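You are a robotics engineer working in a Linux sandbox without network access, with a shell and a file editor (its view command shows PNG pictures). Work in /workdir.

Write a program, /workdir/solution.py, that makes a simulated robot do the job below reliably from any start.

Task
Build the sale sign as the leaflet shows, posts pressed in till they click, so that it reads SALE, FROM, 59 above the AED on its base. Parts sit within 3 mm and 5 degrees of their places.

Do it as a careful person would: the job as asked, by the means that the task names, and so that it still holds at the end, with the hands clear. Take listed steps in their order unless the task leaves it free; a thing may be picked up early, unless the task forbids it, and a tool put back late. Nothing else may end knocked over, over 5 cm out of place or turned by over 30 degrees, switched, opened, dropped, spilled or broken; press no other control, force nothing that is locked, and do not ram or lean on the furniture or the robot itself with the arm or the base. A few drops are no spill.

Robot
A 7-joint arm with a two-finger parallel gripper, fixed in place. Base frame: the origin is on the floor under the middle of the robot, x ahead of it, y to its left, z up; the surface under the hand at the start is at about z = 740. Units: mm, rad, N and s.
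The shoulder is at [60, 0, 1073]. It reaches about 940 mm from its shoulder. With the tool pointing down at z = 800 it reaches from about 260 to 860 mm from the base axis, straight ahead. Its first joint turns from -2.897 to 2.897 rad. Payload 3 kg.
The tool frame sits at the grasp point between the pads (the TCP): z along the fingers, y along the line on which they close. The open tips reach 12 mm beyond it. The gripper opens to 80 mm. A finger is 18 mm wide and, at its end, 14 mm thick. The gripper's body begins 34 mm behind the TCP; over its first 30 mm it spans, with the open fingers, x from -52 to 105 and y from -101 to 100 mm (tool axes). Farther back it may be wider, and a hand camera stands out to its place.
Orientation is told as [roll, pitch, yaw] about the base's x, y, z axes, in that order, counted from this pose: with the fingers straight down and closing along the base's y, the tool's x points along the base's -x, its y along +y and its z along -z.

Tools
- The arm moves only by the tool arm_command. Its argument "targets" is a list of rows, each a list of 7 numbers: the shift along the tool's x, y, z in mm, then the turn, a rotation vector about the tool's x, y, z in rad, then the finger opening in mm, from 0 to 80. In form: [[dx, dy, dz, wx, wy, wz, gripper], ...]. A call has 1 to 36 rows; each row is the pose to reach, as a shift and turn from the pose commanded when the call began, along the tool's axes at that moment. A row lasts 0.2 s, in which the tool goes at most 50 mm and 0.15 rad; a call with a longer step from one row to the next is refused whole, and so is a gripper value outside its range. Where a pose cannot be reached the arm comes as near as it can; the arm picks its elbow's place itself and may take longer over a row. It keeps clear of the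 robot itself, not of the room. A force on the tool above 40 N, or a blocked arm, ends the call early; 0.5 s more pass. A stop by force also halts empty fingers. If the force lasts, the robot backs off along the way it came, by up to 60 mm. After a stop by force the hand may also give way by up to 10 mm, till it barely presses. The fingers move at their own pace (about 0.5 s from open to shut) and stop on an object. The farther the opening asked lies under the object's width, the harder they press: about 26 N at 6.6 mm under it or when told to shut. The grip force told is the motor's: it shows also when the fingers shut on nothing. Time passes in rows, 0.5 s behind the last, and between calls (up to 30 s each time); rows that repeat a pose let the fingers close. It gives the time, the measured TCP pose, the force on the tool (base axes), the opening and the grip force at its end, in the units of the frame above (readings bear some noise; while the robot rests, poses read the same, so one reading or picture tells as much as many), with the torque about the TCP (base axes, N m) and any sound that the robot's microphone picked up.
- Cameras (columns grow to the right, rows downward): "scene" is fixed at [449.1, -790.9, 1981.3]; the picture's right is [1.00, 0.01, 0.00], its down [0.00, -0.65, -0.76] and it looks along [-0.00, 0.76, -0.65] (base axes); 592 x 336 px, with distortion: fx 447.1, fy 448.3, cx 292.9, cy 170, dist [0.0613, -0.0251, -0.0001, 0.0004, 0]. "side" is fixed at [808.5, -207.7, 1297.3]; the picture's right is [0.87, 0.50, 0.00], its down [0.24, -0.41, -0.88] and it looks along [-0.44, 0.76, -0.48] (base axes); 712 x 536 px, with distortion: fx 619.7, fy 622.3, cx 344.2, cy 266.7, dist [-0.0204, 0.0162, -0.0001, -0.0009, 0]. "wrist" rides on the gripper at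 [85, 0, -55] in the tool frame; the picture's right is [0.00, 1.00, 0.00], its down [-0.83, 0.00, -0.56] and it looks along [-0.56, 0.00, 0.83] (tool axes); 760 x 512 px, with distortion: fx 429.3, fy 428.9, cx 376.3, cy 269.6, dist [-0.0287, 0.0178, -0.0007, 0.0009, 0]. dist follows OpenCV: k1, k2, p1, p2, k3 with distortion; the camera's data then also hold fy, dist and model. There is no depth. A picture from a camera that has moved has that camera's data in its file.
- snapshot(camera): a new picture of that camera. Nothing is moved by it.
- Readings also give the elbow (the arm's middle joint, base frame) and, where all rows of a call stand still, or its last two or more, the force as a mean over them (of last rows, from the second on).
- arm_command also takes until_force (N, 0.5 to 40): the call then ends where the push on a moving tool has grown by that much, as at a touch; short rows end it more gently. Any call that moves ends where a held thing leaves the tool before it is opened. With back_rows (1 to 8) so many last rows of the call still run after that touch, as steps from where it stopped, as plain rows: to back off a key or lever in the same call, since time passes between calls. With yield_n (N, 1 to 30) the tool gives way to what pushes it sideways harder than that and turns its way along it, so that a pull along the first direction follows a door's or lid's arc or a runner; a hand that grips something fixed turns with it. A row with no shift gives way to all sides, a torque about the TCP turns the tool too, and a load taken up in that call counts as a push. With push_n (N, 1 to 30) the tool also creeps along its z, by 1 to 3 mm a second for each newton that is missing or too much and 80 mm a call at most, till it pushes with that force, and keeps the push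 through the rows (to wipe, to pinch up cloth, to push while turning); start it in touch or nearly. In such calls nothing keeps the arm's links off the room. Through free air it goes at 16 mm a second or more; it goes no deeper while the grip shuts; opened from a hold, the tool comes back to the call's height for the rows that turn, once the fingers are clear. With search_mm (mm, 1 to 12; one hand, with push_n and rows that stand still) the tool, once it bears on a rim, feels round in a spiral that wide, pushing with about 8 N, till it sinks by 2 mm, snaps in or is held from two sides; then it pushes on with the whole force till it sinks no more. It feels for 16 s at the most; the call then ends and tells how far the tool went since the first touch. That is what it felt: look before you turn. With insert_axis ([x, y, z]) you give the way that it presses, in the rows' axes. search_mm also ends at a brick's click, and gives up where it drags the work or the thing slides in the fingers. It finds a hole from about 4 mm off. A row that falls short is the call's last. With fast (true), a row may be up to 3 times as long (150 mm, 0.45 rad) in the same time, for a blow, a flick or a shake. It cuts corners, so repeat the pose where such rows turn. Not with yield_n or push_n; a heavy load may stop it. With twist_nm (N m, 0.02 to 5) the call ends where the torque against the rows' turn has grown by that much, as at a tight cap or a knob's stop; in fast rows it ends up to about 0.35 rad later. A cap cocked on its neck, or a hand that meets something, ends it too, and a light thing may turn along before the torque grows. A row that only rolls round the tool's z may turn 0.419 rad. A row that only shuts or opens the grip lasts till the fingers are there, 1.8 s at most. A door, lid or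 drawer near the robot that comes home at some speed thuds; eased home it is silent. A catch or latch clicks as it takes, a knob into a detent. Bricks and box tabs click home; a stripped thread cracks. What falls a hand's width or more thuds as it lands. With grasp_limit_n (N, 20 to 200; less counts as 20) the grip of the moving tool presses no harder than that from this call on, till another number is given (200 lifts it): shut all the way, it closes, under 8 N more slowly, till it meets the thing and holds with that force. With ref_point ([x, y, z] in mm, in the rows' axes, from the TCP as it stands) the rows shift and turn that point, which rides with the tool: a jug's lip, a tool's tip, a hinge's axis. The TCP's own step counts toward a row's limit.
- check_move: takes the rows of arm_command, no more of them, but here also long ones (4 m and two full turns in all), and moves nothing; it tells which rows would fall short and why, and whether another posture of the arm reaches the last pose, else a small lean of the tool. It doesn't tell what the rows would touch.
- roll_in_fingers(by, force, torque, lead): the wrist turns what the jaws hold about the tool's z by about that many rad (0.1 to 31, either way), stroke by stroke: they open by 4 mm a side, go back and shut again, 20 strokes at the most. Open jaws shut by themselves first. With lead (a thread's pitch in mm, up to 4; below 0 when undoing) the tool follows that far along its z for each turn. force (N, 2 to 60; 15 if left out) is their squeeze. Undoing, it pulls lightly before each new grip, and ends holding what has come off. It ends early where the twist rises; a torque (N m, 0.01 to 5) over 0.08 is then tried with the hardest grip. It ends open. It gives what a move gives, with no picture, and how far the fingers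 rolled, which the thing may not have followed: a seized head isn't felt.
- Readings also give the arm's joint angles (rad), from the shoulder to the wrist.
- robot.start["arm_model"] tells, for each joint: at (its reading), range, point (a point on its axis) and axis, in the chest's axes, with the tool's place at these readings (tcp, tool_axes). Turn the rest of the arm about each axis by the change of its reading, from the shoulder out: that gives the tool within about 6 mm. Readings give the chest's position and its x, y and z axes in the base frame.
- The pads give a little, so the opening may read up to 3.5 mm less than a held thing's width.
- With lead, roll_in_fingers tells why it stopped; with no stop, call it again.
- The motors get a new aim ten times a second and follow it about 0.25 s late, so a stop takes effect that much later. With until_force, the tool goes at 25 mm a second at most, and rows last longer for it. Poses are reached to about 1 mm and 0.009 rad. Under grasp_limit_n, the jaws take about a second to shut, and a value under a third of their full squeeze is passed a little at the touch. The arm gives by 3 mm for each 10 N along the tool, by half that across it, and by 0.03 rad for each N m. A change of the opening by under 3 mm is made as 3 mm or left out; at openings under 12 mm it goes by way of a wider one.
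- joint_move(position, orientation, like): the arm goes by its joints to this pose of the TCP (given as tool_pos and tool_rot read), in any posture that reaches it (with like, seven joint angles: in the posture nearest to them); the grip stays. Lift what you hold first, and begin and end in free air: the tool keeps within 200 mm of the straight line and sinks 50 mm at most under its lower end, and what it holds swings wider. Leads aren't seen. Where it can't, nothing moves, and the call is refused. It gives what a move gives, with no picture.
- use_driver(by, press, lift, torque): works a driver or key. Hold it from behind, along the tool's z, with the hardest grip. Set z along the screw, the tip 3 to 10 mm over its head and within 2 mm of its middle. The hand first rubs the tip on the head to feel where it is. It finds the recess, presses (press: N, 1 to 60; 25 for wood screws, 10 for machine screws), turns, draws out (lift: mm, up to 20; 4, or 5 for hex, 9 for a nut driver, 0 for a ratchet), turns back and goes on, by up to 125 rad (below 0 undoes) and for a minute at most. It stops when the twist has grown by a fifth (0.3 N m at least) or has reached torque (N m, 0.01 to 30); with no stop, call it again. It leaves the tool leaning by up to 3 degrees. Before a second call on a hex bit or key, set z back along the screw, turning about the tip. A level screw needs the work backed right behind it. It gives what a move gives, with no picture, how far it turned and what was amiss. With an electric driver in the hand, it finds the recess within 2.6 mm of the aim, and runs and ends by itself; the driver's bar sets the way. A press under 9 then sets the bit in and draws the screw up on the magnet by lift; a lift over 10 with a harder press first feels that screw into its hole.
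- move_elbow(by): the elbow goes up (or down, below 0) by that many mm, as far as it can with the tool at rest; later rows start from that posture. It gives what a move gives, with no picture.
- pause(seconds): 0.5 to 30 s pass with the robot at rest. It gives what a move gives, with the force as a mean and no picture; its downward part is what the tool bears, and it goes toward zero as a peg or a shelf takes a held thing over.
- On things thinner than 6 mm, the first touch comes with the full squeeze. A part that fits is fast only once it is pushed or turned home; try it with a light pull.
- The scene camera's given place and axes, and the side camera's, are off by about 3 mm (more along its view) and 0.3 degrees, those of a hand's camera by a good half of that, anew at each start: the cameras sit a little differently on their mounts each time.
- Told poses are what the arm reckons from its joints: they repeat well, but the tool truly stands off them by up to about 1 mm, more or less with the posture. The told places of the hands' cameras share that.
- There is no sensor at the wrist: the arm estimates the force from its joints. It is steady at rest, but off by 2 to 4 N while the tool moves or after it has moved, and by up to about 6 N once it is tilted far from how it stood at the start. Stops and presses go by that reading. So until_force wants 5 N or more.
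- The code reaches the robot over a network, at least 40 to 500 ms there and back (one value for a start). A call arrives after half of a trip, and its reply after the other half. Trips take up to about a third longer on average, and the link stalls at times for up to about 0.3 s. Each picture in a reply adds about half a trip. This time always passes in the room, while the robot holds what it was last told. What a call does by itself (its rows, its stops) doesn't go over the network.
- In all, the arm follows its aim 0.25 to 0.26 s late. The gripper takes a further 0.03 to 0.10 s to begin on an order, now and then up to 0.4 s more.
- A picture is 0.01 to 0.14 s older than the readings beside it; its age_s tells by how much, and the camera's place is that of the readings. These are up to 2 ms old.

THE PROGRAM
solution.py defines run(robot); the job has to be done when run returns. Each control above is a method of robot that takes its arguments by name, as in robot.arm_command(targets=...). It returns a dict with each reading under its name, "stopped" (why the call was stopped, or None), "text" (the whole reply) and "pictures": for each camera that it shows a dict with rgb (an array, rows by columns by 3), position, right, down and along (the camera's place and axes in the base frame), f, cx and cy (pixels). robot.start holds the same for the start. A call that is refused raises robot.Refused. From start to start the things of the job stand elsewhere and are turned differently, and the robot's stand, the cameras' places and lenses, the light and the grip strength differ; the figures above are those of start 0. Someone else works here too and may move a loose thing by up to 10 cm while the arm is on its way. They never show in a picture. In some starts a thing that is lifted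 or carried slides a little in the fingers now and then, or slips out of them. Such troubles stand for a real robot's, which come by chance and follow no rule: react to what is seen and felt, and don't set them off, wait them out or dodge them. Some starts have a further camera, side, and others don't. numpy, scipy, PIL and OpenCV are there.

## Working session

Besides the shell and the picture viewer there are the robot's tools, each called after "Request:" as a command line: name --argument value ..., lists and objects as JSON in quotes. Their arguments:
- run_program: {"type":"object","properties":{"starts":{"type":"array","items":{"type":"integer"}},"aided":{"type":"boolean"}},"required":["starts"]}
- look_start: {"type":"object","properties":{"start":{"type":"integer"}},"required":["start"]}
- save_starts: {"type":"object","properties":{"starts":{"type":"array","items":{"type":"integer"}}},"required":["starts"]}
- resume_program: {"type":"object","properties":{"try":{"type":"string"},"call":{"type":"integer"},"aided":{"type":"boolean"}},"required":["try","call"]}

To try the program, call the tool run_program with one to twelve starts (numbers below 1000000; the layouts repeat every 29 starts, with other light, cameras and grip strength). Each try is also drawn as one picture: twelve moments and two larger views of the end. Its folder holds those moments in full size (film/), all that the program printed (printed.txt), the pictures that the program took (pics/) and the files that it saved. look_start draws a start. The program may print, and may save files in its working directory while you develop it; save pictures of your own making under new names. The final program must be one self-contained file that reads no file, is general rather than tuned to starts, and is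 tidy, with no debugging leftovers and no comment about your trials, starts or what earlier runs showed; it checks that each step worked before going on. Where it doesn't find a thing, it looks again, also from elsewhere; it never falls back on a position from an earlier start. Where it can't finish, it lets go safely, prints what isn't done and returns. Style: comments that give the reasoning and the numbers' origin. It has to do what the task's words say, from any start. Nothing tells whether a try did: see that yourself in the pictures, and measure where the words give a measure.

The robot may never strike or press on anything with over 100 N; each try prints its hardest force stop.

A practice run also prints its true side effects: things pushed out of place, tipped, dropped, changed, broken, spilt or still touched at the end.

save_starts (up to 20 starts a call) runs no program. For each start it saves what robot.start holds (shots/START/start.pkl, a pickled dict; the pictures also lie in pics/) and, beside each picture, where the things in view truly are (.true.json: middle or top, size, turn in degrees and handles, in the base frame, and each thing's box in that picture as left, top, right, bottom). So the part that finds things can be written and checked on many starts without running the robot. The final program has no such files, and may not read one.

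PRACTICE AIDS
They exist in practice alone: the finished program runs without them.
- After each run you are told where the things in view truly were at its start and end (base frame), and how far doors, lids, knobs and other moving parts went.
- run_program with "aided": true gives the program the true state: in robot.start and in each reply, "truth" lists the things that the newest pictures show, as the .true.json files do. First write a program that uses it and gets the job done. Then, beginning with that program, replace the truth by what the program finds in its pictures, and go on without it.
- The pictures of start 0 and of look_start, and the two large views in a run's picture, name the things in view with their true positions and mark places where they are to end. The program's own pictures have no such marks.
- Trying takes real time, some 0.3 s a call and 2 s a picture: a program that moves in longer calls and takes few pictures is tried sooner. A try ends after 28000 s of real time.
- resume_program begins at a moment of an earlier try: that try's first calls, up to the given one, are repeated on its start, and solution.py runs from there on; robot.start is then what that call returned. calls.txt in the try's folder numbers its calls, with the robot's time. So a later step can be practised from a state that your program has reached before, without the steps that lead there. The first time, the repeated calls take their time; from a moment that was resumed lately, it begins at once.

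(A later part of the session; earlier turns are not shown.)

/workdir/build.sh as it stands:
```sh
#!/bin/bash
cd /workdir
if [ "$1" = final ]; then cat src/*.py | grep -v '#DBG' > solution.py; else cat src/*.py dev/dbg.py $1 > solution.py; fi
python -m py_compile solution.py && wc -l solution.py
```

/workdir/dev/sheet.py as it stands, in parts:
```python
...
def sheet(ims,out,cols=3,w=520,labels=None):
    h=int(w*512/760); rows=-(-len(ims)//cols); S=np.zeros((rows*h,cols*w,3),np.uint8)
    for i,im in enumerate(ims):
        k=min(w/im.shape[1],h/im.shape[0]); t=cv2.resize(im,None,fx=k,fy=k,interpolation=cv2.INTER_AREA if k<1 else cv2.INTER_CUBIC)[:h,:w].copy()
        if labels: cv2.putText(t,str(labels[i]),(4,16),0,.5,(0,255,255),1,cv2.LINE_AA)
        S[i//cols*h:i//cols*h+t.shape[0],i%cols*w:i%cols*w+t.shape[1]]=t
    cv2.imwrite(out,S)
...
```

Request:
run_program --starts '[100,101,102,103,104,105,106,107,108,109,110,111]'

```text
start 100: the program ran to its end; ended at 631 s after 391 calls; force stops 0; side effects: none; picture: runs/039_start100/film.png
truly, at the start (base frame, mm): sign base middle [449.0, 393.0, 757.0], turned -55.0 degrees; number nine card middle [386.0, 804.0, 798.0], turned -68.0 degrees; number five card middle [449.0, 646.0, 798.0], turned -68.0 degrees; red word strip middle [305.0, 670.0, 768.0], turned -68.0 degrees; white word strip middle [361.0, 692.0, 773.0], turned -68.0 degrees; black top bar middle [732.0, 519.0, 748.0], turned 119.0 degrees; long post middle [646.0, 428.0, 862.0], turned -63.0 degrees; short post middle [619.0, 481.0, 809.0], turned -63.0 degrees; long post middle [673.0, 374.0, 862.0], turned -63.0 degrees
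truly, at the end (base frame, mm): sign base middle [449.0, 393.0, 757.0], turned -55.0 degrees; number nine card middle [473.0, 359.0, 824.0], turned -55.0 degrees; number five card middle [426.0, 425.0, 824.0], turned -55.0 degrees; red word strip middle [449.0, 393.0, 894.0], turned -55.0 degrees; white word strip middle [450.0, 393.0, 939.0], turned -55.0 degrees; black top bar middle [449.0, 393.0, 974.0], turned 125.0 degrees; long post middle [496.0, 326.0, 868.0], turned -55.0 degrees; short post middle [449.0, 393.0, 814.0], turned -55.0 degrees; long post middle [402.0, 459.0, 868.0], turned 125.0 degrees
The first long post has shifted in the fingers, so it is set down and taken anew.
Trying again: the second long post slipped out of the fingers.
The top bar has shifted in the fingers, so it is set down and taken anew.
Trying again: the top bar has shifted in the fingers.
The sign is built.

start 101: the program ran to its end; ended at 448 s after 238 calls; force stops 0; side effects: none; picture: runs/039_start101/film.png
truly, at the start (base frame, mm): sign base middle [400.0, 472.0, 757.0], turned -127.0 degrees; number nine card middle [285.0, 775.0, 798.0], turned -58.0 degrees; number five card middle [375.0, 630.0, 798.0], turned -58.0 degrees; red word strip middle [229.0, 628.0, 768.0], turned -58.0 degrees; white word strip middle [280.0, 660.0, 773.0], turned -58.0 degrees; black top bar middle [590.0, 597.0, 748.0], turned 119.0 degrees; long post middle [689.0, 302.0, 862.0], turned -24.0 degrees; short post middle [634.0, 326.0, 809.0], turned -24.0 degrees; long post middle [744.0, 277.0, 862.0], turned -24.0 degrees
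truly, at the end (base frame, mm): sign base middle [400.0, 472.0, 757.0], turned -127.0 degrees; number nine card middle [376.0, 439.0, 824.0], turned -126.0 degrees; number five card middle [424.0, 504.0, 824.0], turned -127.0 degrees; red word strip middle [400.0, 472.0, 894.0], turned -126.0 degrees; white word strip middle [400.0, 472.0, 939.0], turned -127.0 degrees; black top bar middle [400.0, 472.0, 974.0], turned 53.0 degrees; long post middle [351.0, 406.0, 868.0], turned -127.0 degrees; short post middle [400.0, 472.0, 814.0], turned -126.0 degrees; long post middle [448.0, 537.0, 868.0], turned -127.0 degrees; number three card middle [331.0, 703.0, 798.0], turned -58.0 degrees; card rack middle [278.0, 670.0, 751.0], turned -58.0 degrees
The sign is built.

start 102: the program ran to its end; ended at 445 s after 255 calls; force stops 0; side effects: none; picture: runs/039_start102/film.png
truly, at the start (base frame, mm): sign base middle [529.0, 409.0, 757.0], turned -99.0 degrees; number nine card middle [235.0, 632.0, 798.0], turned -28.0 degrees; number five card middle [384.0, 551.0, 798.0], turned -28.0 degrees; red word strip middle [259.0, 476.0, 768.0], turned -28.0 degrees; white word strip middle [287.0, 529.0, 773.0], turned -28.0 degrees; black top bar middle [549.0, 176.0, 748.0], turned 18.0 degrees; long post middle [752.0, 300.0, 862.0], turned -26.0 degrees; short post middle [698.0, 326.0, 809.0], turned -26.0 degrees; long post middle [806.0, 274.0, 862.0], turned -26.0 degrees
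truly, at the end (base frame, mm): sign base middle [529.0, 409.0, 757.0], turned -99.0 degrees; number nine card middle [523.0, 369.0, 824.0], turned -99.0 degrees; number five card middle [536.0, 449.0, 824.0], turned -99.0 degrees; red word strip middle [530.0, 410.0, 894.0], turned -99.0 degrees; white word strip middle [530.0, 409.0, 939.0], turned -99.0 degrees; black top bar middle [530.0, 409.0, 974.0], turned -99.0 degrees; long post middle [517.0, 328.0, 868.0], turned 81.0 degrees; short post middle [529.0, 409.0, 814.0], turned -99.0 degrees; long post middle [542.0, 489.0, 868.0], turned 81.0 degrees; number three card middle [309.0, 592.0, 798.0], turned -28.0 degrees; card rack middle [280.0, 537.0, 751.0], turned -28.0 degrees
The sign is built.

start 103: the program ran to its end; ended at 472 s after 254 calls; force stops 0; side effects: none; picture: runs/039_start103/film.png
truly, at the start (base frame, mm): sign base middle [422.0, 580.0, 757.0], turned 45.0 degrees; number nine card middle [120.0, 864.0, 798.0], turned -60.0 degrees; number five card middle [204.0, 716.0, 798.0], turned -60.0 degrees; red word strip middle [59.0, 719.0, 768.0], turned -60.0 degrees; white word strip middle [111.0, 749.0, 773.0], turned -60.0 degrees; black top bar middle [489.0, 383.0, 748.0], turned 20.0 degrees; long post middle [633.0, 518.0, 862.0], turned -25.0 degrees; short post middle [579.0, 544.0, 809.0], turned -25.0 degrees; long post middle [687.0, 493.0, 862.0], turned -25.0 degrees
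truly, at the end (base frame, mm): sign base middle [422.0, 580.0, 757.0], turned 45.0 degrees; number nine card middle [452.0, 609.0, 824.0], turned 44.0 degrees; number five card middle [394.0, 552.0, 824.0], turned 45.0 degrees; red word strip middle [423.0, 581.0, 894.0], turned 45.0 degrees; white word strip middle [423.0, 580.0, 939.0], turned 45.0 degrees; black top bar middle [423.0, 580.0, 974.0], turned -136.0 degrees; long post middle [364.0, 523.0, 868.0], turned -135.0 degrees; short post middle [422.0, 580.0, 814.0], turned -135.0 degrees; long post middle [480.0, 637.0, 868.0], turned 45.0 degrees; post holder middle [633.0, 518.0, 754.0], turned -25.0 degrees; sale sign leaflet middle [717.0, 733.0, 873.0], turned -36.0 degrees
The sign is built.

start 104: the program ran to its end; ended at 905 s after 465 calls; force stops 0; side effects: none; picture: runs/039_start104/film.png
truly, at the start (base frame, mm): sign base middle [453.0, 475.0, 757.0], turned 85.0 degrees; number nine card middle [271.0, 791.0, 798.0], turned -37.0 degrees; number five card middle [406.0, 687.0, 798.0], turned -37.0 degrees; red word strip middle [271.0, 634.0, 768.0], turned -37.0 degrees; white word strip middle [307.0, 681.0, 773.0], turned -37.0 degrees; black top bar middle [409.0, 208.0, 748.0], turned 83.0 degrees; long post middle [731.0, 409.0, 862.0], turned -23.0 degrees; short post middle [676.0, 433.0, 809.0], turned -23.0 degrees; long post middle [786.0, 385.0, 862.0], turned -23.0 degrees
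truly, at the end (base frame, mm): sign base middle [452.0, 475.0, 757.0], turned 85.0 degrees; number nine card middle [456.0, 515.0, 824.0], turned 85.0 degrees; number five card middle [448.0, 434.0, 824.0], turned 84.0 degrees; red word strip middle [452.0, 474.0, 894.0], turned 84.0 degrees; white word strip middle [453.0, 476.0, 939.0], turned 85.0 degrees; black top bar middle [452.0, 475.0, 974.0], turned -95.0 degrees; long post middle [445.0, 394.0, 868.0], turned -95.0 degrees; short post middle [452.0, 475.0, 814.0], turned -96.0 degrees; long post middle [460.0, 556.0, 868.0], turned -95.0 degrees; sale sign leaflet middle [734.0, 684.0, 873.0], turned -47.0 degrees; post holder middle [731.0, 409.0, 754.0], turned -23.0 degrees
The 5 has shifted in the fingers, so it is set down and taken anew.
The sign is built.

start 105: the program ran to its end; ended at 480 s after 237 calls; force stops 0; side effects: none; picture: runs/039_start105/film.png
truly, at the start (base frame, mm): sign base middle [714.0, -7.0, 757.0], turned -55.0 degrees; number nine card middle [711.0, 403.0, 798.0], turned -87.0 degrees; number five card middle [719.0, 233.0, 798.0], turned -87.0 degrees; red word strip middle [590.0, 302.0, 768.0], turned -87.0 degrees; white word strip middle [650.0, 305.0, 773.0], turned -87.0 degrees; black top bar middle [520.0, -224.0, 748.0], turned -134.0 degrees; long post middle [804.0, -268.0, 862.0], turned -86.0 degrees; short post middle [799.0, -208.0, 809.0], turned -86.0 degrees; long post middle [808.0, -328.0, 862.0], turned -86.0 degrees
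truly, at the end (base frame, mm): sign base middle [714.0, -7.0, 757.0], turned -55.0 degrees; number nine card middle [737.0, -41.0, 824.0], turned -55.0 degrees; number five card middle [690.0, 27.0, 824.0], turned -55.0 degrees; red word strip middle [714.0, -7.0, 894.0], turned -55.0 degrees; white word strip middle [713.0, -7.0, 939.0], turned -55.0 degrees; black top bar middle [713.0, -7.0, 974.0], turned -55.0 degrees; long post middle [667.0, 60.0, 868.0], turned 125.0 degrees; short post middle [714.0, -7.0, 814.0], turned 125.0 degrees; long post middle [760.0, -74.0, 868.0], turned 124.0 degrees; post holder middle [804.0, -268.0, 754.0], turned -86.0 degrees
The sign is built.

start 106: the program ran to its end; ended at 480 s after 298 calls; force stops 0; side effects: none; picture: runs/039_start106/film.png
truly, at the start (base frame, mm): sign base middle [518.0, 633.0, 757.0], turned -45.0 degrees; number nine card middle [181.0, 837.0, 798.0], turned -43.0 degrees; number five card middle [306.0, 722.0, 798.0], turned -43.0 degrees; red word strip middle [166.0, 681.0, 768.0], turned -43.0 degrees; white word strip middle [207.0, 725.0, 773.0], turned -43.0 degrees; black top bar middle [380.0, 482.0, 748.0], turned 157.0 degrees; long post middle [690.0, 391.0, 862.0], turned -73.0 degrees; short post middle [672.0, 449.0, 809.0], turned -73.0 degrees; long post middle [707.0, 334.0, 862.0], turned -73.0 degrees; post holder middle [690.0, 391.0, 754.0], turned -73.0 degrees
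truly, at the end (base frame, mm): sign base middle [513.0, 609.0, 757.0], turned -45.0 degrees; number nine card middle [542.0, 580.0, 824.0], turned -45.0 degrees; number five card middle [485.0, 637.0, 824.0], turned -45.0 degrees; red word strip middle [514.0, 609.0, 894.0], turned -45.0 degrees; white word strip middle [513.0, 609.0, 939.0], turned -45.0 degrees; black top bar middle [513.0, 609.0, 974.0], turned -45.0 degrees; long post middle [571.0, 551.0, 868.0], turned -45.0 degrees; short post middle [513.0, 609.0, 814.0], turned -45.0 degrees; long post middle [455.0, 666.0, 868.0], turned 135.0 degrees; number three card middle [240.0, 756.0, 798.0], turned -43.0 degrees
The 9 has shifted in the fingers, so it is set down and taken anew.
The FROM has shifted in the fingers, so it is set down and taken anew.
The sign is built.

start 107: the program ran to its end; ended at 458 s after 261 calls; force stops 0; side effects: none; picture: runs/039_start107/film.png
truly, at the start (base frame, mm): sign base middle [359.0, 343.0, 757.0], turned 22.0 degrees; number nine card middle [301.0, 756.0, 798.0], turned -49.0 degrees; number five card middle [413.0, 628.0, 798.0], turned -49.0 degrees; red word strip middle [269.0, 602.0, 768.0], turned -49.0 degrees; white word strip middle [314.0, 642.0, 773.0], turned -49.0 degrees; black top bar middle [542.0, 527.0, 748.0], turned -28.0 degrees; long post middle [598.0, 207.0, 862.0], turned -76.0 degrees; short post middle [583.0, 266.0, 809.0], turned -76.0 degrees; long post middle [612.0, 149.0, 862.0], turned -76.0 degrees; number three card middle [357.0, 692.0, 798.0], turned -49.0 degrees; card rack middle [310.0, 651.0, 751.0], turned -49.0 degrees
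truly, at the end (base frame, mm): sign base middle [359.0, 343.0, 757.0], turned 22.0 degrees; number nine card middle [396.0, 359.0, 824.0], turned 22.0 degrees; number five card middle [322.0, 328.0, 824.0], turned 22.0 degrees; red word strip middle [359.0, 343.0, 894.0], turned 23.0 degrees; white word strip middle [359.0, 344.0, 939.0], turned 22.0 degrees; black top bar middle [359.0, 344.0, 974.0], turned 22.0 degrees; long post middle [435.0, 375.0, 868.0], turned -157.0 degrees; short post middle [359.0, 343.0, 814.0], turned 22.0 degrees; long post middle [284.0, 312.0, 868.0], turned 22.0 degrees; post holder middle [597.0, 207.0, 754.0], turned -76.0 degrees
Trying again: the top bar is not where it was.
The sign is built.

start 108: the program ran to its end; ended at 451 s after 283 calls; force stops 0; side effects: none; picture: runs/039_start108/film.png
truly, at the start (base frame, mm): sign base middle [523.0, 537.0, 757.0], turned -117.0 degrees; number nine card middle [356.0, 841.0, 798.0], turned -60.0 degrees; number five card middle [443.0, 695.0, 798.0], turned -60.0 degrees; red word strip middle [297.0, 696.0, 768.0], turned -60.0 degrees; white word strip middle [349.0, 726.0, 773.0], turned -60.0 degrees; black top bar middle [517.0, 233.0, 748.0], turned 176.0 degrees; long post middle [683.0, 333.0, 862.0], turned -54.0 degrees; short post middle [648.0, 381.0, 809.0], turned -54.0 degrees; long post middle [719.0, 285.0, 862.0], turned -54.0 degrees; post holder middle [683.0, 333.0, 754.0], turned -54.0 degrees
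truly, at the end (base frame, mm): sign base middle [523.0, 537.0, 757.0], turned -117.0 degrees; number nine card middle [504.0, 501.0, 824.0], turned -118.0 degrees; number five card middle [542.0, 574.0, 824.0], turned -118.0 degrees; red word strip middle [523.0, 538.0, 894.0], turned -117.0 degrees; white word strip middle [523.0, 537.0, 939.0], turned -117.0 degrees; black top bar middle [523.0, 537.0, 974.0], turned 62.0 degrees; long post middle [485.0, 465.0, 868.0], turned 63.0 degrees; short post middle [523.0, 537.0, 814.0], turned -117.0 degrees; long post middle [560.0, 610.0, 868.0], turned 63.0 degrees; number three card middle [395.0, 749.0, 798.0], turned -59.0 degrees; card rack middle [342.0, 717.0, 751.0], turned -59.0 degrees
The SALE has shifted in the fingers, so it is set down and taken anew.
The sign is built.

start 109: the program ran to its end; ended at 482 s after 242 calls; force stops 0; side effects: none; picture: runs/039_start109/film.png
truly, at the start (base frame, mm): sign base middle [482.0, 580.0, 757.0], turned -164.0 degrees; number nine card middle [59.0, 791.0, 798.0], turned -17.0 degrees; number five card middle [221.0, 740.0, 798.0], turned -17.0 degrees; red word strip middle [112.0, 643.0, 768.0], turned -17.0 degrees; white word strip middle [130.0, 701.0, 773.0], turned -17.0 degrees; black top bar middle [463.0, 212.0, 748.0], turned -87.0 degrees; long post middle [648.0, 420.0, 862.0], turned -58.0 degrees; short post middle [616.0, 471.0, 809.0], turned -58.0 degrees; long post middle [680.0, 369.0, 862.0], turned -58.0 degrees; card rack middle [121.0, 706.0, 751.0], turned -17.0 degrees; number three card middle [140.0, 766.0, 798.0], turned -17.0 degrees
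truly, at the end (base frame, mm): sign base middle [482.0, 580.0, 757.0], turned -164.0 degrees; number nine card middle [443.0, 569.0, 824.0], turned -164.0 degrees; number five card middle [522.0, 592.0, 824.0], turned -164.0 degrees; red word strip middle [483.0, 580.0, 894.0], turned -164.0 degrees; white word strip middle [482.0, 580.0, 939.0], turned -164.0 degrees; black top bar middle [482.0, 580.0, 974.0], turned -164.0 degrees; long post middle [404.0, 558.0, 868.0], turned -164.0 degrees; short post middle [482.0, 580.0, 814.0], turned -164.0 degrees; long post middle [561.0, 603.0, 868.0], turned -164.0 degrees; number three card middle [140.0, 766.0, 798.0], turned -17.0 degrees; card rack middle [121.0, 706.0, 751.0], turned -17.0 degrees; sale sign leaflet middle [652.0, 762.0, 873.0], turned -42.0 degrees
The sign is built.

start 110: the program ran to its end; ended at 434 s after 253 calls; force stops 0; side effects: none; picture: runs/039_start110/film.png
truly, at the start (base frame, mm): sign base middle [362.0, 433.0, 757.0], turned -34.0 degrees; number nine card middle [226.0, 759.0, 798.0], turned -79.0 degrees; number five card middle [259.0, 592.0, 798.0], turned -79.0 degrees; red word strip middle [122.0, 641.0, 768.0], turned -79.0 degrees; white word strip middle [181.0, 653.0, 773.0], turned -79.0 degrees; black top bar middle [477.0, 65.0, 748.0], turned 100.0 degrees; long post middle [658.0, 316.0, 862.0], turned -49.0 degrees; short post middle [618.0, 361.0, 809.0], turned -49.0 degrees; long post middle [698.0, 271.0, 862.0], turned -49.0 degrees; number three card middle [243.0, 675.0, 798.0], turned -79.0 degrees; post holder middle [658.0, 316.0, 754.0], turned -49.0 degrees; card rack middle [181.0, 663.0, 751.0], turned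 -79.0 degrees
truly, at the end (base frame, mm): sign base middle [363.0, 433.0, 757.0], turned -34.0 degrees; number nine card middle [397.0, 409.0, 824.0], turned -34.0 degrees; number five card middle [329.0, 456.0, 824.0], turned -35.0 degrees; red word strip middle [362.0, 433.0, 894.0], turned -35.0 degrees; white word strip middle [363.0, 432.0, 939.0], turned -34.0 degrees; black top bar middle [362.0, 433.0, 974.0], turned -34.0 degrees; long post middle [430.0, 386.0, 868.0], turned 146.0 degrees; short post middle [363.0, 433.0, 814.0], turned -34.0 degrees; long post middle [295.0, 479.0, 868.0], turned -34.0 degrees
The short post has shifted in the fingers, so it is set down and taken anew.
The sign is built.

start 111: the program ran to its end; ended at 604 s after 283 calls; force stops 0; side effects: none; picture: runs/039_start111/film.png
truly, at the start (base frame, mm): sign base middle [477.0, 515.0, 757.0], turned 121.0 degrees; number nine card middle [289.0, 817.0, 798.0], turned -63.0 degrees; number five card middle [367.0, 666.0, 798.0], turned -63.0 degrees; red word strip middle [222.0, 675.0, 768.0], turned -63.0 degrees; white word strip middle [275.0, 703.0, 773.0], turned -63.0 degrees; black top bar middle [612.0, 568.0, 748.0], turned 136.0 degrees; long post middle [635.0, 327.0, 862.0], turned -9.0 degrees; short post middle [575.0, 336.0, 809.0], turned -9.0 degrees; long post middle [694.0, 318.0, 862.0], turned -9.0 degrees; post holder middle [635.0, 327.0, 754.0], turned -9.0 degrees
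truly, at the end (base frame, mm): sign base middle [477.0, 515.0, 757.0], turned 121.0 degrees; number nine card middle [456.0, 551.0, 824.0], turned 120.0 degrees; number five card middle [497.0, 480.0, 824.0], turned 120.0 degrees; red word strip middle [476.0, 515.0, 894.0], turned 120.0 degrees; white word strip middle [477.0, 515.0, 939.0], turned 121.0 degrees; black top bar middle [476.0, 515.0, 974.0], turned 121.0 degrees; long post middle [518.0, 445.0, 868.0], turned 121.0 degrees; short post middle [477.0, 515.0, 814.0], turned -60.0 degrees; long post middle [435.0, 585.0, 868.0], turned 121.0 degrees; sale sign leaflet middle [745.0, 634.0, 873.0], turned -43.0 degrees; number three card middle [318.0, 726.0, 798.0], turned -63.0 degrees
The sign is built.
```

```bash
cd /workdir; cat /tmp/t_f.out; cat dev/judge.py; python dev/judge.py 039; ls runs/039_start104; grep -c . runs/039_start104/calls.txt
```

```text
131 good 126 weak [] false [(4, 13), (51, 8), (96, 6), (145, 22)] miss [10] t 8.412517068950274
# checks the true end state that was pasted from a reply: not available in files, so this uses the logs for a summary
import sys,glob,re
for d in sorted(glob.glob('/workdir/runs/%03d_start*'%int(sys.argv[1])),key=lambda d:int(d.split('start')[-1])):
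    L=open(d+'/log.txt').read()
    sw=[(m[1],m[2]) for m in re.finditer(r'#(\d+) load [\d.]+ \[.*\] ([\d.]+)',L) if float(m[2])>5]
    print(d.split('start')[-1],L.split('\n')[-2].split()[0],'s; moved',sw,'nudges',len(re.findall(r'down \[(?!0.00 0.00)',L)),'thuds',L.count('thud'))
calls.txt
film
film.png
pics
printed.txt
solution.py
465Traceback (most recent call last):
  File "/workdir/dev/judge.py", line 4, in <module>
    L=open(d+'/log.txt').read()
      ~~~~^^^^^^^^^^^^^^
FileNotFoundError: [Errno 2] No such file or directory: '/workdir/runs/039_start100/log.txt'
```

View /workdir/runs/039_start104/film.png

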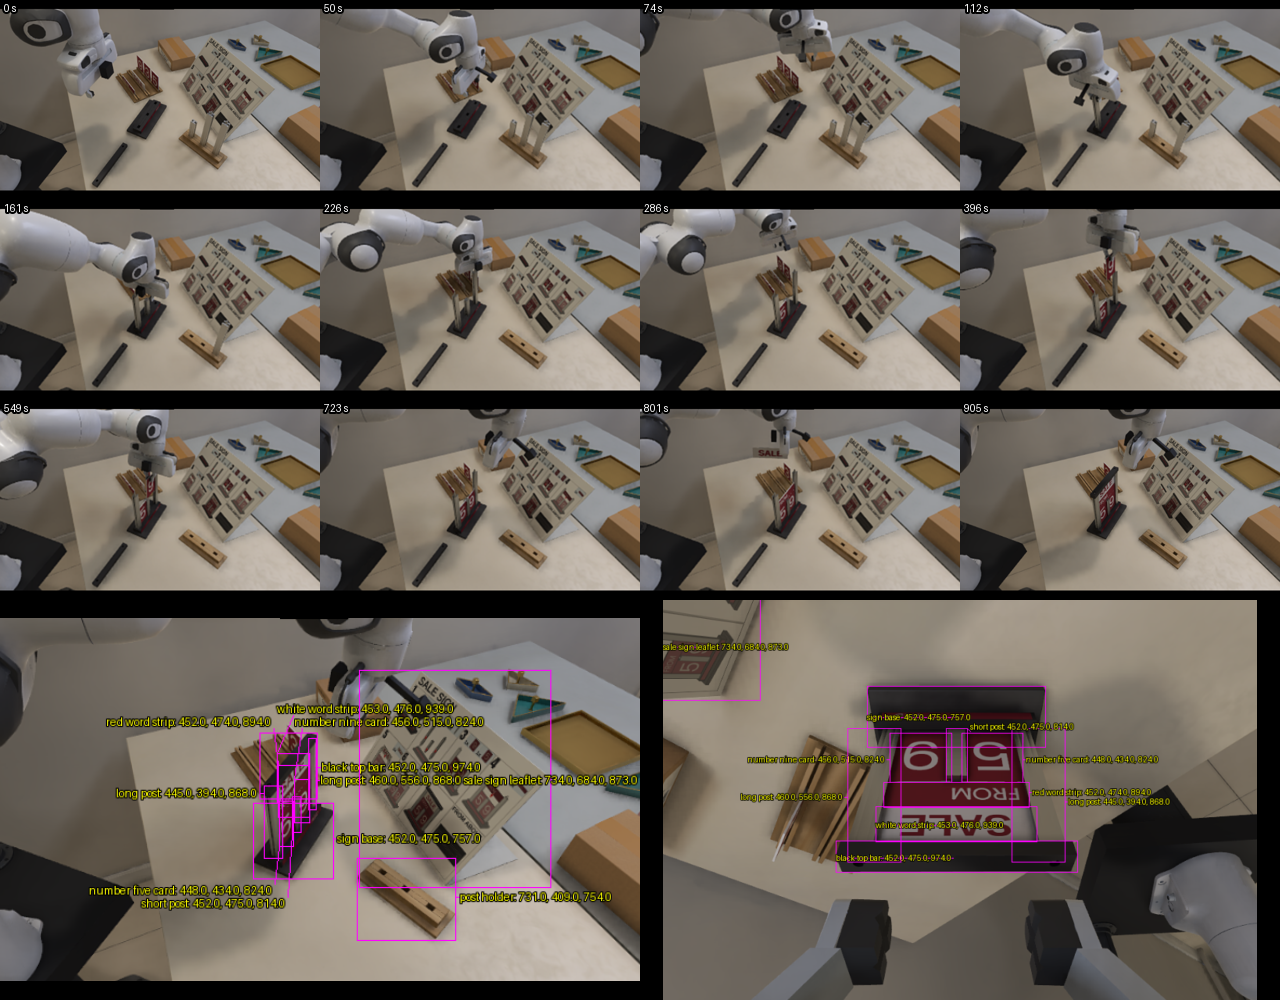

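```bash
cd /workdir; ls runs/039_start104/pics | grep png | wc -l; awk '{print}' runs/039_start104/calls.txt | sed -n 195,400p | cut -c1-110 | awk '{printf "%s | ", $0} END{print ""}' | cut -c1-9000
```

```text
133
195 351.5 s arm_command | 196 351.9 s snapshot | 197 356.2 s arm_command | 198 359.6 s arm_command | 199 360.7 s arm_command | 200 362.9 s arm_command | 201 363.3 s snapshot | 202 370.9 s arm_command | 203 376.1 s arm_command | 204 377.2 s arm_command | 205 379.1 s arm_command | 206 379.5 s snapshot | 207 381.1 s arm_command | 208 382.1 s arm_command | 209 384.2 s arm_command | 210 384.6 s snapshot | 211 386.1 s arm_command | 212 387.2 s arm_command | 213 389.1 s arm_command | 214 389.5 s snapshot | 215 391.0 s arm_command | 216 392.1 s arm_command | 217 394.0 s arm_command | 218 394.4 s snapshot | 219 396.0 s arm_command | 220 397.3 s arm_command | 221 399.1 s arm_command | 222 399.5 s snapshot | 223 401.0 s arm_command | 224 402.1 s arm_command | 225 404.3 s arm_command | 226 404.6 s snapshot | 227 412.2 s arm_command | 228 417.4 s arm_command | 229 418.5 s arm_command | 230 420.5 s arm_command | 231 420.9 s snapshot | 232 422.4 s arm_command | 233 423.7 s arm_command | 234 425.6 s arm_command | 235 426.0 s snapshot | 236 427.4 s arm_command | 237 428.5 s arm_command | 238 430.6 s arm_command | 239 431.0 s snapshot | 240 435.0 s arm_command | 241 438.1 s arm_command | 242 439.2 s arm_command | 243 441.1 s arm_command | 244 441.5 s snapshot | 245 442.9 s arm_command | 246 444.1 s arm_command | 247 445.6 s arm_command | 248 446.8 s joint_move | 249 447.2 s snapshot | 250 450.4 s arm_command | 251 450.8 s snapshot | 252 452.6 s arm_command | 253 453.0 s snapshot | 254 455.4 s arm_command | 255 455.8 s snapshot | 256 461.5 s arm_command | 257 465.6 s arm_command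 | 258 466.6 s arm_command | 259 468.8 s arm_command | 260 469.2 s snapshot | 261 473.4 s arm_command | 262 476.7 s arm_command | 263 477.8 s arm_command | 264 479.9 s arm_command | 265 480.4 s snapshot | 266 485.4 s arm_command | 267 489.1 s arm_command | 268 490.2 s arm_command | 269 492.2 s arm_command | 270 492.6 s snapshot | 271 497.1 s arm_command | 272 500.4 s arm_command | 273 501.5 s arm_command | 274 503.3 s arm_command | 275 503.7 s snapshot | 276 505.0 s arm_command | 277 506.1 s arm_command | 278 508.2 s arm_command | 279 508.6 s snapshot | 280 512.9 s arm_command | 281 516.1 s arm_command | 282 517.2 s arm_command | 283 519.3 s arm_command | 284 519.7 s snapshot | 285 522.8 s arm_command | 286 525.3 s arm_command | 287 526.6 s arm_command | 288 528.5 s arm_command | 289 528.9 s snapshot | 290 534.5 s arm_command | 291 538.6 s arm_command | 292 539.7 s arm_command | 293 541.8 s arm_command | 294 542.2 s snapshot | 295 549.4 s arm_command | 296 554.3 s arm_command | 297 555.5 s arm_command | 298 557.3 s arm_command | 299 557.7 s snapshot | 300 559.0 s arm_command | 301 560.0 s arm_command | 302 562.1 s arm_command | 303 562.5 s snapshot | 304 566.9 s arm_command | 305 570.2 s arm_command | 306 571.3 s arm_command | 307 573.4 s arm_command | 308 573.8 s snapshot | 309 577.1 s arm_command | 310 579.9 s arm_command | 311 581.0 s arm_command | 312 582.9 s arm_command | 313 583.3 s snapshot | 314 584.5 s arm_command | 315 585.6 s arm_command | 316 587.4 s arm_command | 317 587.8 s snapshot | 318 589.1 s arm_command | 319 590.4 s arm_command | 320 592.5 s arm_command | 321 593.0 s snapshot | 322 600.8 s arm_command | 323 605.9 s arm_command | 324 607.2 s arm_command | 325 609.2 s arm_command | 326 609.6 s snapshot | 327 616.6 s arm_command | 328 621.5 s arm_command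 | 329 622.9 s arm_command | 330 624.7 s arm_command | 331 625.2 s snapshot | 332 626.5 s arm_command | 333 627.8 s arm_command | 334 629.9 s arm_command | 335 630.2 s snapshot | 336 634.3 s arm_command | 337 637.4 s arm_command | 338 638.5 s arm_command | 339 640.6 s arm_command | 340 641.0 s snapshot | 341 644.6 s arm_command | 342 647.5 s arm_command | 343 648.6 s arm_command | 344 650.8 s arm_command | 345 653.4 s joint_move | 346 656.1 s joint_move | 347 656.5 s snapshot | 348 663.6 s arm_command | 349 664.1 s snapshot | 350 665.9 s arm_command | 351 666.3 s snapshot | 352 669.3 s arm_command | 353 670.6 s arm_command | 354 671.8 s arm_command | 355 673.8 s arm_command | 356 675.0 s joint_move | 357 677.9 s arm_command | 358 678.2 s snapshot | 359 679.6 s arm_command | 360 682.1 s arm_command | 361 682.5 s snapshot | 362 684.0 s arm_command | 363 686.4 s arm_command | 364 686.8 s snapshot | 365 689.7 s arm_command | 366 692.2 s joint_move | 367 694.7 s joint_move | 368 695.1 s snapshot | 369 700.4 s arm_command | 370 700.8 s snapshot | 371 702.6 s arm_command | 372 703.0 s snapshot | 373 705.4 s arm_command | 374 705.7 s snapshot | 375 713.9 s arm_command | 376 715.1 s arm_command | 377 717.0 s arm_command | 378 719.1 s joint_move | 379 720.9 s joint_move | 380 722.3 s pause | 381 722.7 s snapshot | 382 727.9 s joint_move | 383 731.8 s joint_move | 384 734.6 s arm_command | 385 735.0 s snapshot | 386 740.0 s arm_command | 387 740.5 s snapshot | 388 742.1 s arm_command | 389 744.6 s arm_command | 390 745.0 s snapshot | 391 747.0 s arm_command | 392 751.4 s joint_move | 393 751.7 s snapshot | 394 758.9 s arm_command | 395 759.5 s snapshot | 396 761.3 s arm_command | 397 761.7 s snapshot | 398 763.1 s arm_command | 399 763.5 s snapshot | 400 765.7 s arm_command | 
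```

```bash
cd /workdir; ls runs/039_start104/pics | grep png | tr '\n' ' '; cat dev/pair.py
```

```text
000_scene.png 000_side.png 000_wrist.png 001_wrist.png 006_wrist.png 009_wrist.png 013_wrist.png 017_wrist.png 020_wrist.png 025_wrist.png 029_wrist.png 033_wrist.png 038_wrist.png 044_wrist.png 051_wrist.png 053_wrist.png 057_wrist.png 062_wrist.png 065_wrist.png 067_wrist.png 069_wrist.png 072_wrist.png 083_wrist.png 086_wrist.png 089_wrist.png 095_wrist.png 097_wrist.png 100_wrist.png 111_wrist.png 113_wrist.png 116_wrist.png 120_wrist.png 122_wrist.png 125_wrist.png 127_wrist.png 129_wrist.png 141_wrist.png 143_wrist.png 146_wrist.png 153_wrist.png 155_wrist.png 159_wrist.png 162_wrist.png 165_wrist.png 167_wrist.png 169_wrist.png 171_wrist.png 173_wrist.png 181_wrist.png 185_wrist.png 187_wrist.png 190_wrist.png 195_wrist.png 197_wrist.png 199_wrist.png 201_wrist.png 206_wrist.png 210_wrist.png 214_wrist.png 219_wrist.png 223_wrist.png 227_wrist.png 231_wrist.png 237_wrist.png 243_wrist.png 247_wrist.png 251_wrist.png 255_wrist.png 260_wrist.png 264_wrist.png 270_wrist.png 274_wrist.png 278_wrist.png 284_wrist.png 289_wrist.png 291_wrist.png 293_wrist.png 295_wrist.png 301_wrist.png 306_wrist.png 312_wrist.png 317_wrist.png 321_wrist.png 327_wrist.png 332_wrist.png 337_wrist.png 343_wrist.png 347_wrist.png 352_wrist.png 358_wrist.png 362_wrist.png 366_wrist.png 371_wrist.png 377_wrist.png 381_wrist.png 386_wrist.png 394_wrist.png 396_wrist.png 398_wrist.png 405_wrist.png 408_wrist.png 412_wrist.png 416_wrist.png 418_wrist.png 420_wrist.png 422_wrist.png 429_wrist.png 434_wrist.png 436_wrist.png 439_wrist.png 442_wrist.png 444_wrist.png 447_wrist.png 449_wrist.png 451_wrist.png 457_wrist.png 460_wrist.png 462_wrist.png 465_wrist.png 470_wrist.png 472_wrist.png 474_wrist.png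 476_wrist.png 483_wrist.png 490_wrist.png 492_wrist.png 495_wrist.png 500_wrist.png 502_wrist.png 504_wrist.png 506_wrist.png 515_wrist.png 518_wrist.png from load import *
ims=[];lab=[]
for a in sys.argv[3:]:
    r,s,i=map(int,a.split(':')); v,S=restore(kept(r,s)[i]); ims.append(draw(v,S.things(but=[S.leaflet]),S.things(),2 if int(sys.argv[2])>760 else 1)); lab.append(a)
sheet(ims,'/workdir/v/sheet.png',int(sys.argv[1]),int(sys.argv[2]),lab)
```

```bash
cd /workdir; cat > dev/raw.py <<'EOF'
# raw.py run start cols width x0,y0,x1,y1 pic pic ...
import sys,glob,cv2,numpy as np
r,s,cols,w=map(int,sys.argv[1:5]); x0,y0,x1,y1=map(int,sys.argv[5].split(','))
ims=[]
for n in sys.argv[6:]:
    im=cv2.imread(f'/workdir/runs/{r:03d}_start{s}/pics/{int(n):03d}_wrist.png')[y0:y1,x0:x1]
    im=cv2.resize(im,(w,int(w*im.shape[0]/im.shape[1])),interpolation=cv2.INTER_CUBIC)
    cv2.putText(im,n,(5,18),0,0.6,(0,255,255),2); ims.append(im)
while len(ims)%cols: ims.append(ims[0]*0)
cv2.imwrite('/workdir/v/sheet.png',np.vstack([np.hstack(ims[i:i+cols]) for i in range(0,len(ims),cols)]))
EOF
python dev/raw.py 39 104 4 380 190,0,570,512 187 190 195 197 199 201 206 210
```

```text
(no output)
```

View /workdir/v/sheet.png

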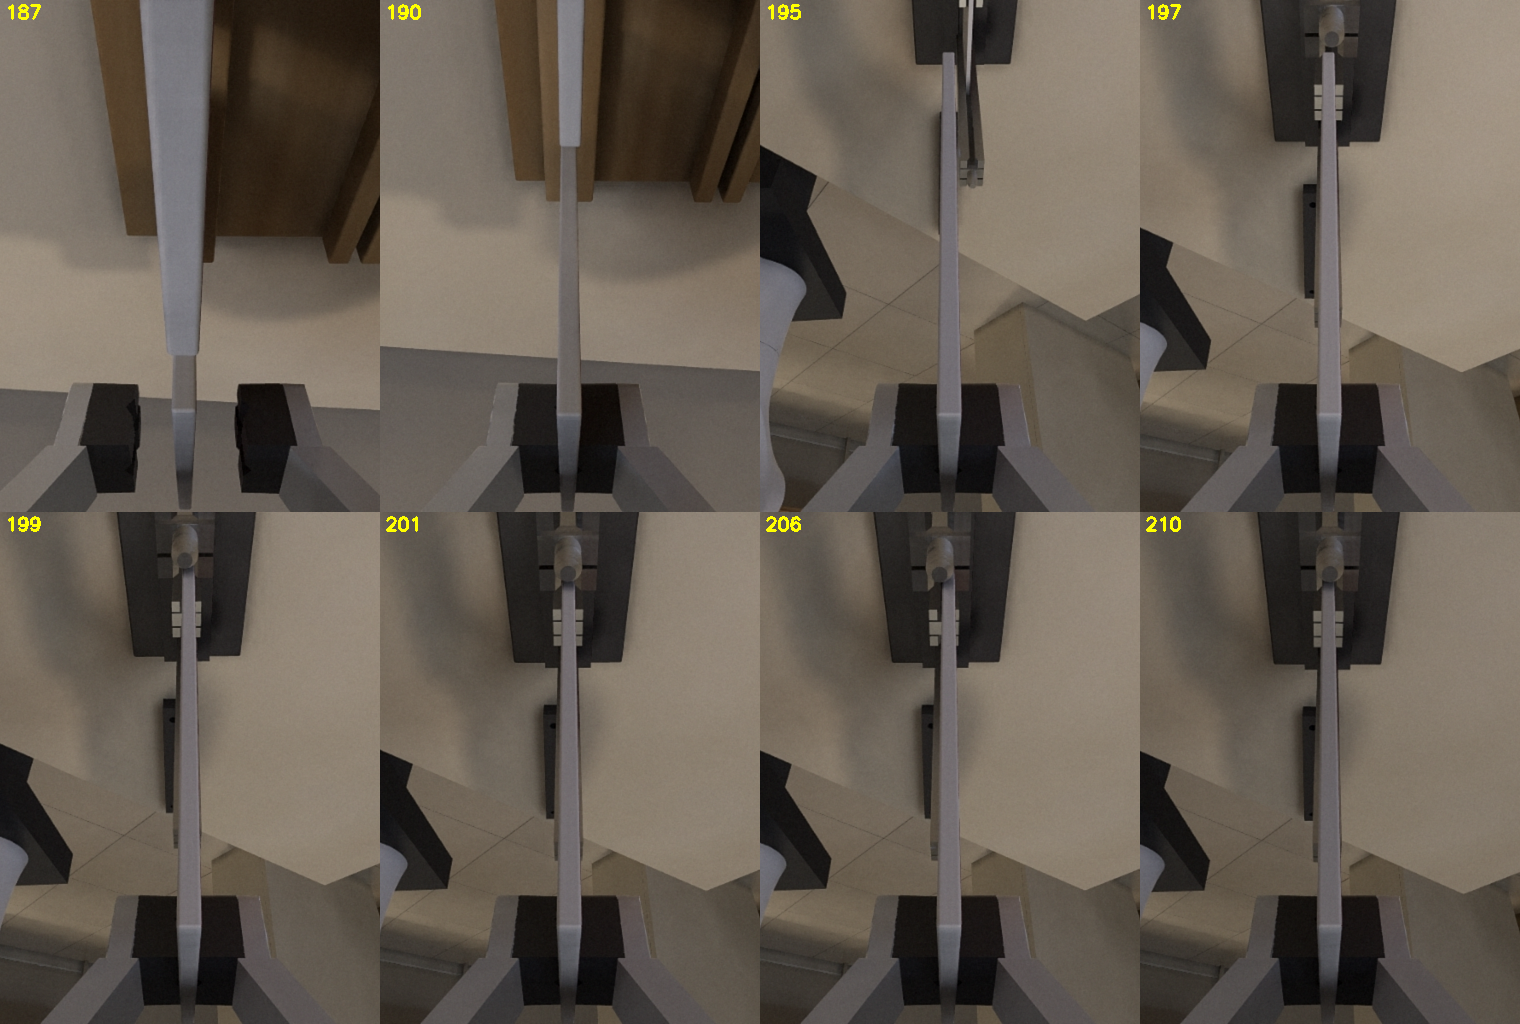

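```bash
cd /workdir; ./build.sh
```

```text
2365 solution.py
```

Request:
run_program --starts '[104,111]'

```text
start 104: the program ran to its end; ended at 496 s after 240 calls; force stops 0; side effects: none; picture: runs/040_start104/film.png
truly, at the start (base frame, mm): sign base middle [453.0, 475.0, 757.0], turned 85.0 degrees; number nine card middle [271.0, 791.0, 798.0], turned -37.0 degrees; number five card middle [406.0, 687.0, 798.0], turned -37.0 degrees; red word strip middle [271.0, 634.0, 768.0], turned -37.0 degrees; white word strip middle [307.0, 681.0, 773.0], turned -37.0 degrees; black top bar middle [409.0, 208.0, 748.0], turned 83.0 degrees; long post middle [731.0, 409.0, 862.0], turned -23.0 degrees; short post middle [676.0, 433.0, 809.0], turned -23.0 degrees; long post middle [786.0, 385.0, 862.0], turned -23.0 degrees
truly, at the end (base frame, mm): sign base middle [452.0, 475.0, 757.0], turned 85.0 degrees; number nine card middle [457.0, 515.0, 824.0], turned 85.0 degrees; number five card middle [449.0, 434.0, 824.0], turned 85.0 degrees; red word strip middle [453.0, 475.0, 894.0], turned 85.0 degrees; white word strip middle [453.0, 475.0, 939.0], turned 85.0 degrees; black top bar middle [453.0, 475.0, 974.0], turned -95.0 degrees; long post middle [445.0, 393.0, 868.0], turned -95.0 degrees; short post middle [452.0, 475.0, 814.0], turned -95.0 degrees; long post middle [460.0, 556.0, 868.0], turned -95.0 degrees; sale sign leaflet middle [734.0, 684.0, 873.0], turned -47.0 degrees; post holder middle [731.0, 409.0, 754.0], turned -23.0 degrees
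The sign is built.

start 111: the program ran to its end; ended at 613 s after 282 calls; force stops 0; side effects: none; picture: runs/040_start111/film.png
truly, at the start (base frame, mm): sign base middle [477.0, 515.0, 757.0], turned 121.0 degrees; number nine card middle [289.0, 817.0, 798.0], turned -63.0 degrees; number five card middle [367.0, 666.0, 798.0], turned -63.0 degrees; red word strip middle [222.0, 675.0, 768.0], turned -63.0 degrees; white word strip middle [275.0, 703.0, 773.0], turned -63.0 degrees; black top bar middle [612.0, 568.0, 748.0], turned 136.0 degrees; long post middle [635.0, 327.0, 862.0], turned -9.0 degrees; short post middle [575.0, 336.0, 809.0], turned -9.0 degrees; long post middle [694.0, 318.0, 862.0], turned -9.0 degrees; post holder middle [635.0, 327.0, 754.0], turned -9.0 degrees
truly, at the end (base frame, mm): sign base middle [477.0, 515.0, 757.0], turned 121.0 degrees; number nine card middle [456.0, 550.0, 824.0], turned 121.0 degrees; number five card middle [497.0, 479.0, 824.0], turned 121.0 degrees; red word strip middle [477.0, 515.0, 894.0], turned 121.0 degrees; white word strip middle [477.0, 515.0, 939.0], turned 121.0 degrees; black top bar middle [477.0, 514.0, 974.0], turned 121.0 degrees; long post middle [518.0, 445.0, 868.0], turned 121.0 degrees; short post middle [477.0, 515.0, 814.0], turned -60.0 degrees; long post middle [435.0, 585.0, 868.0], turned 121.0 degrees; sale sign leaflet middle [745.0, 634.0, 873.0], turned -43.0 degrees; number three card middle [317.0, 726.0, 798.0], turned -63.0 degrees
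The sign is built.
```

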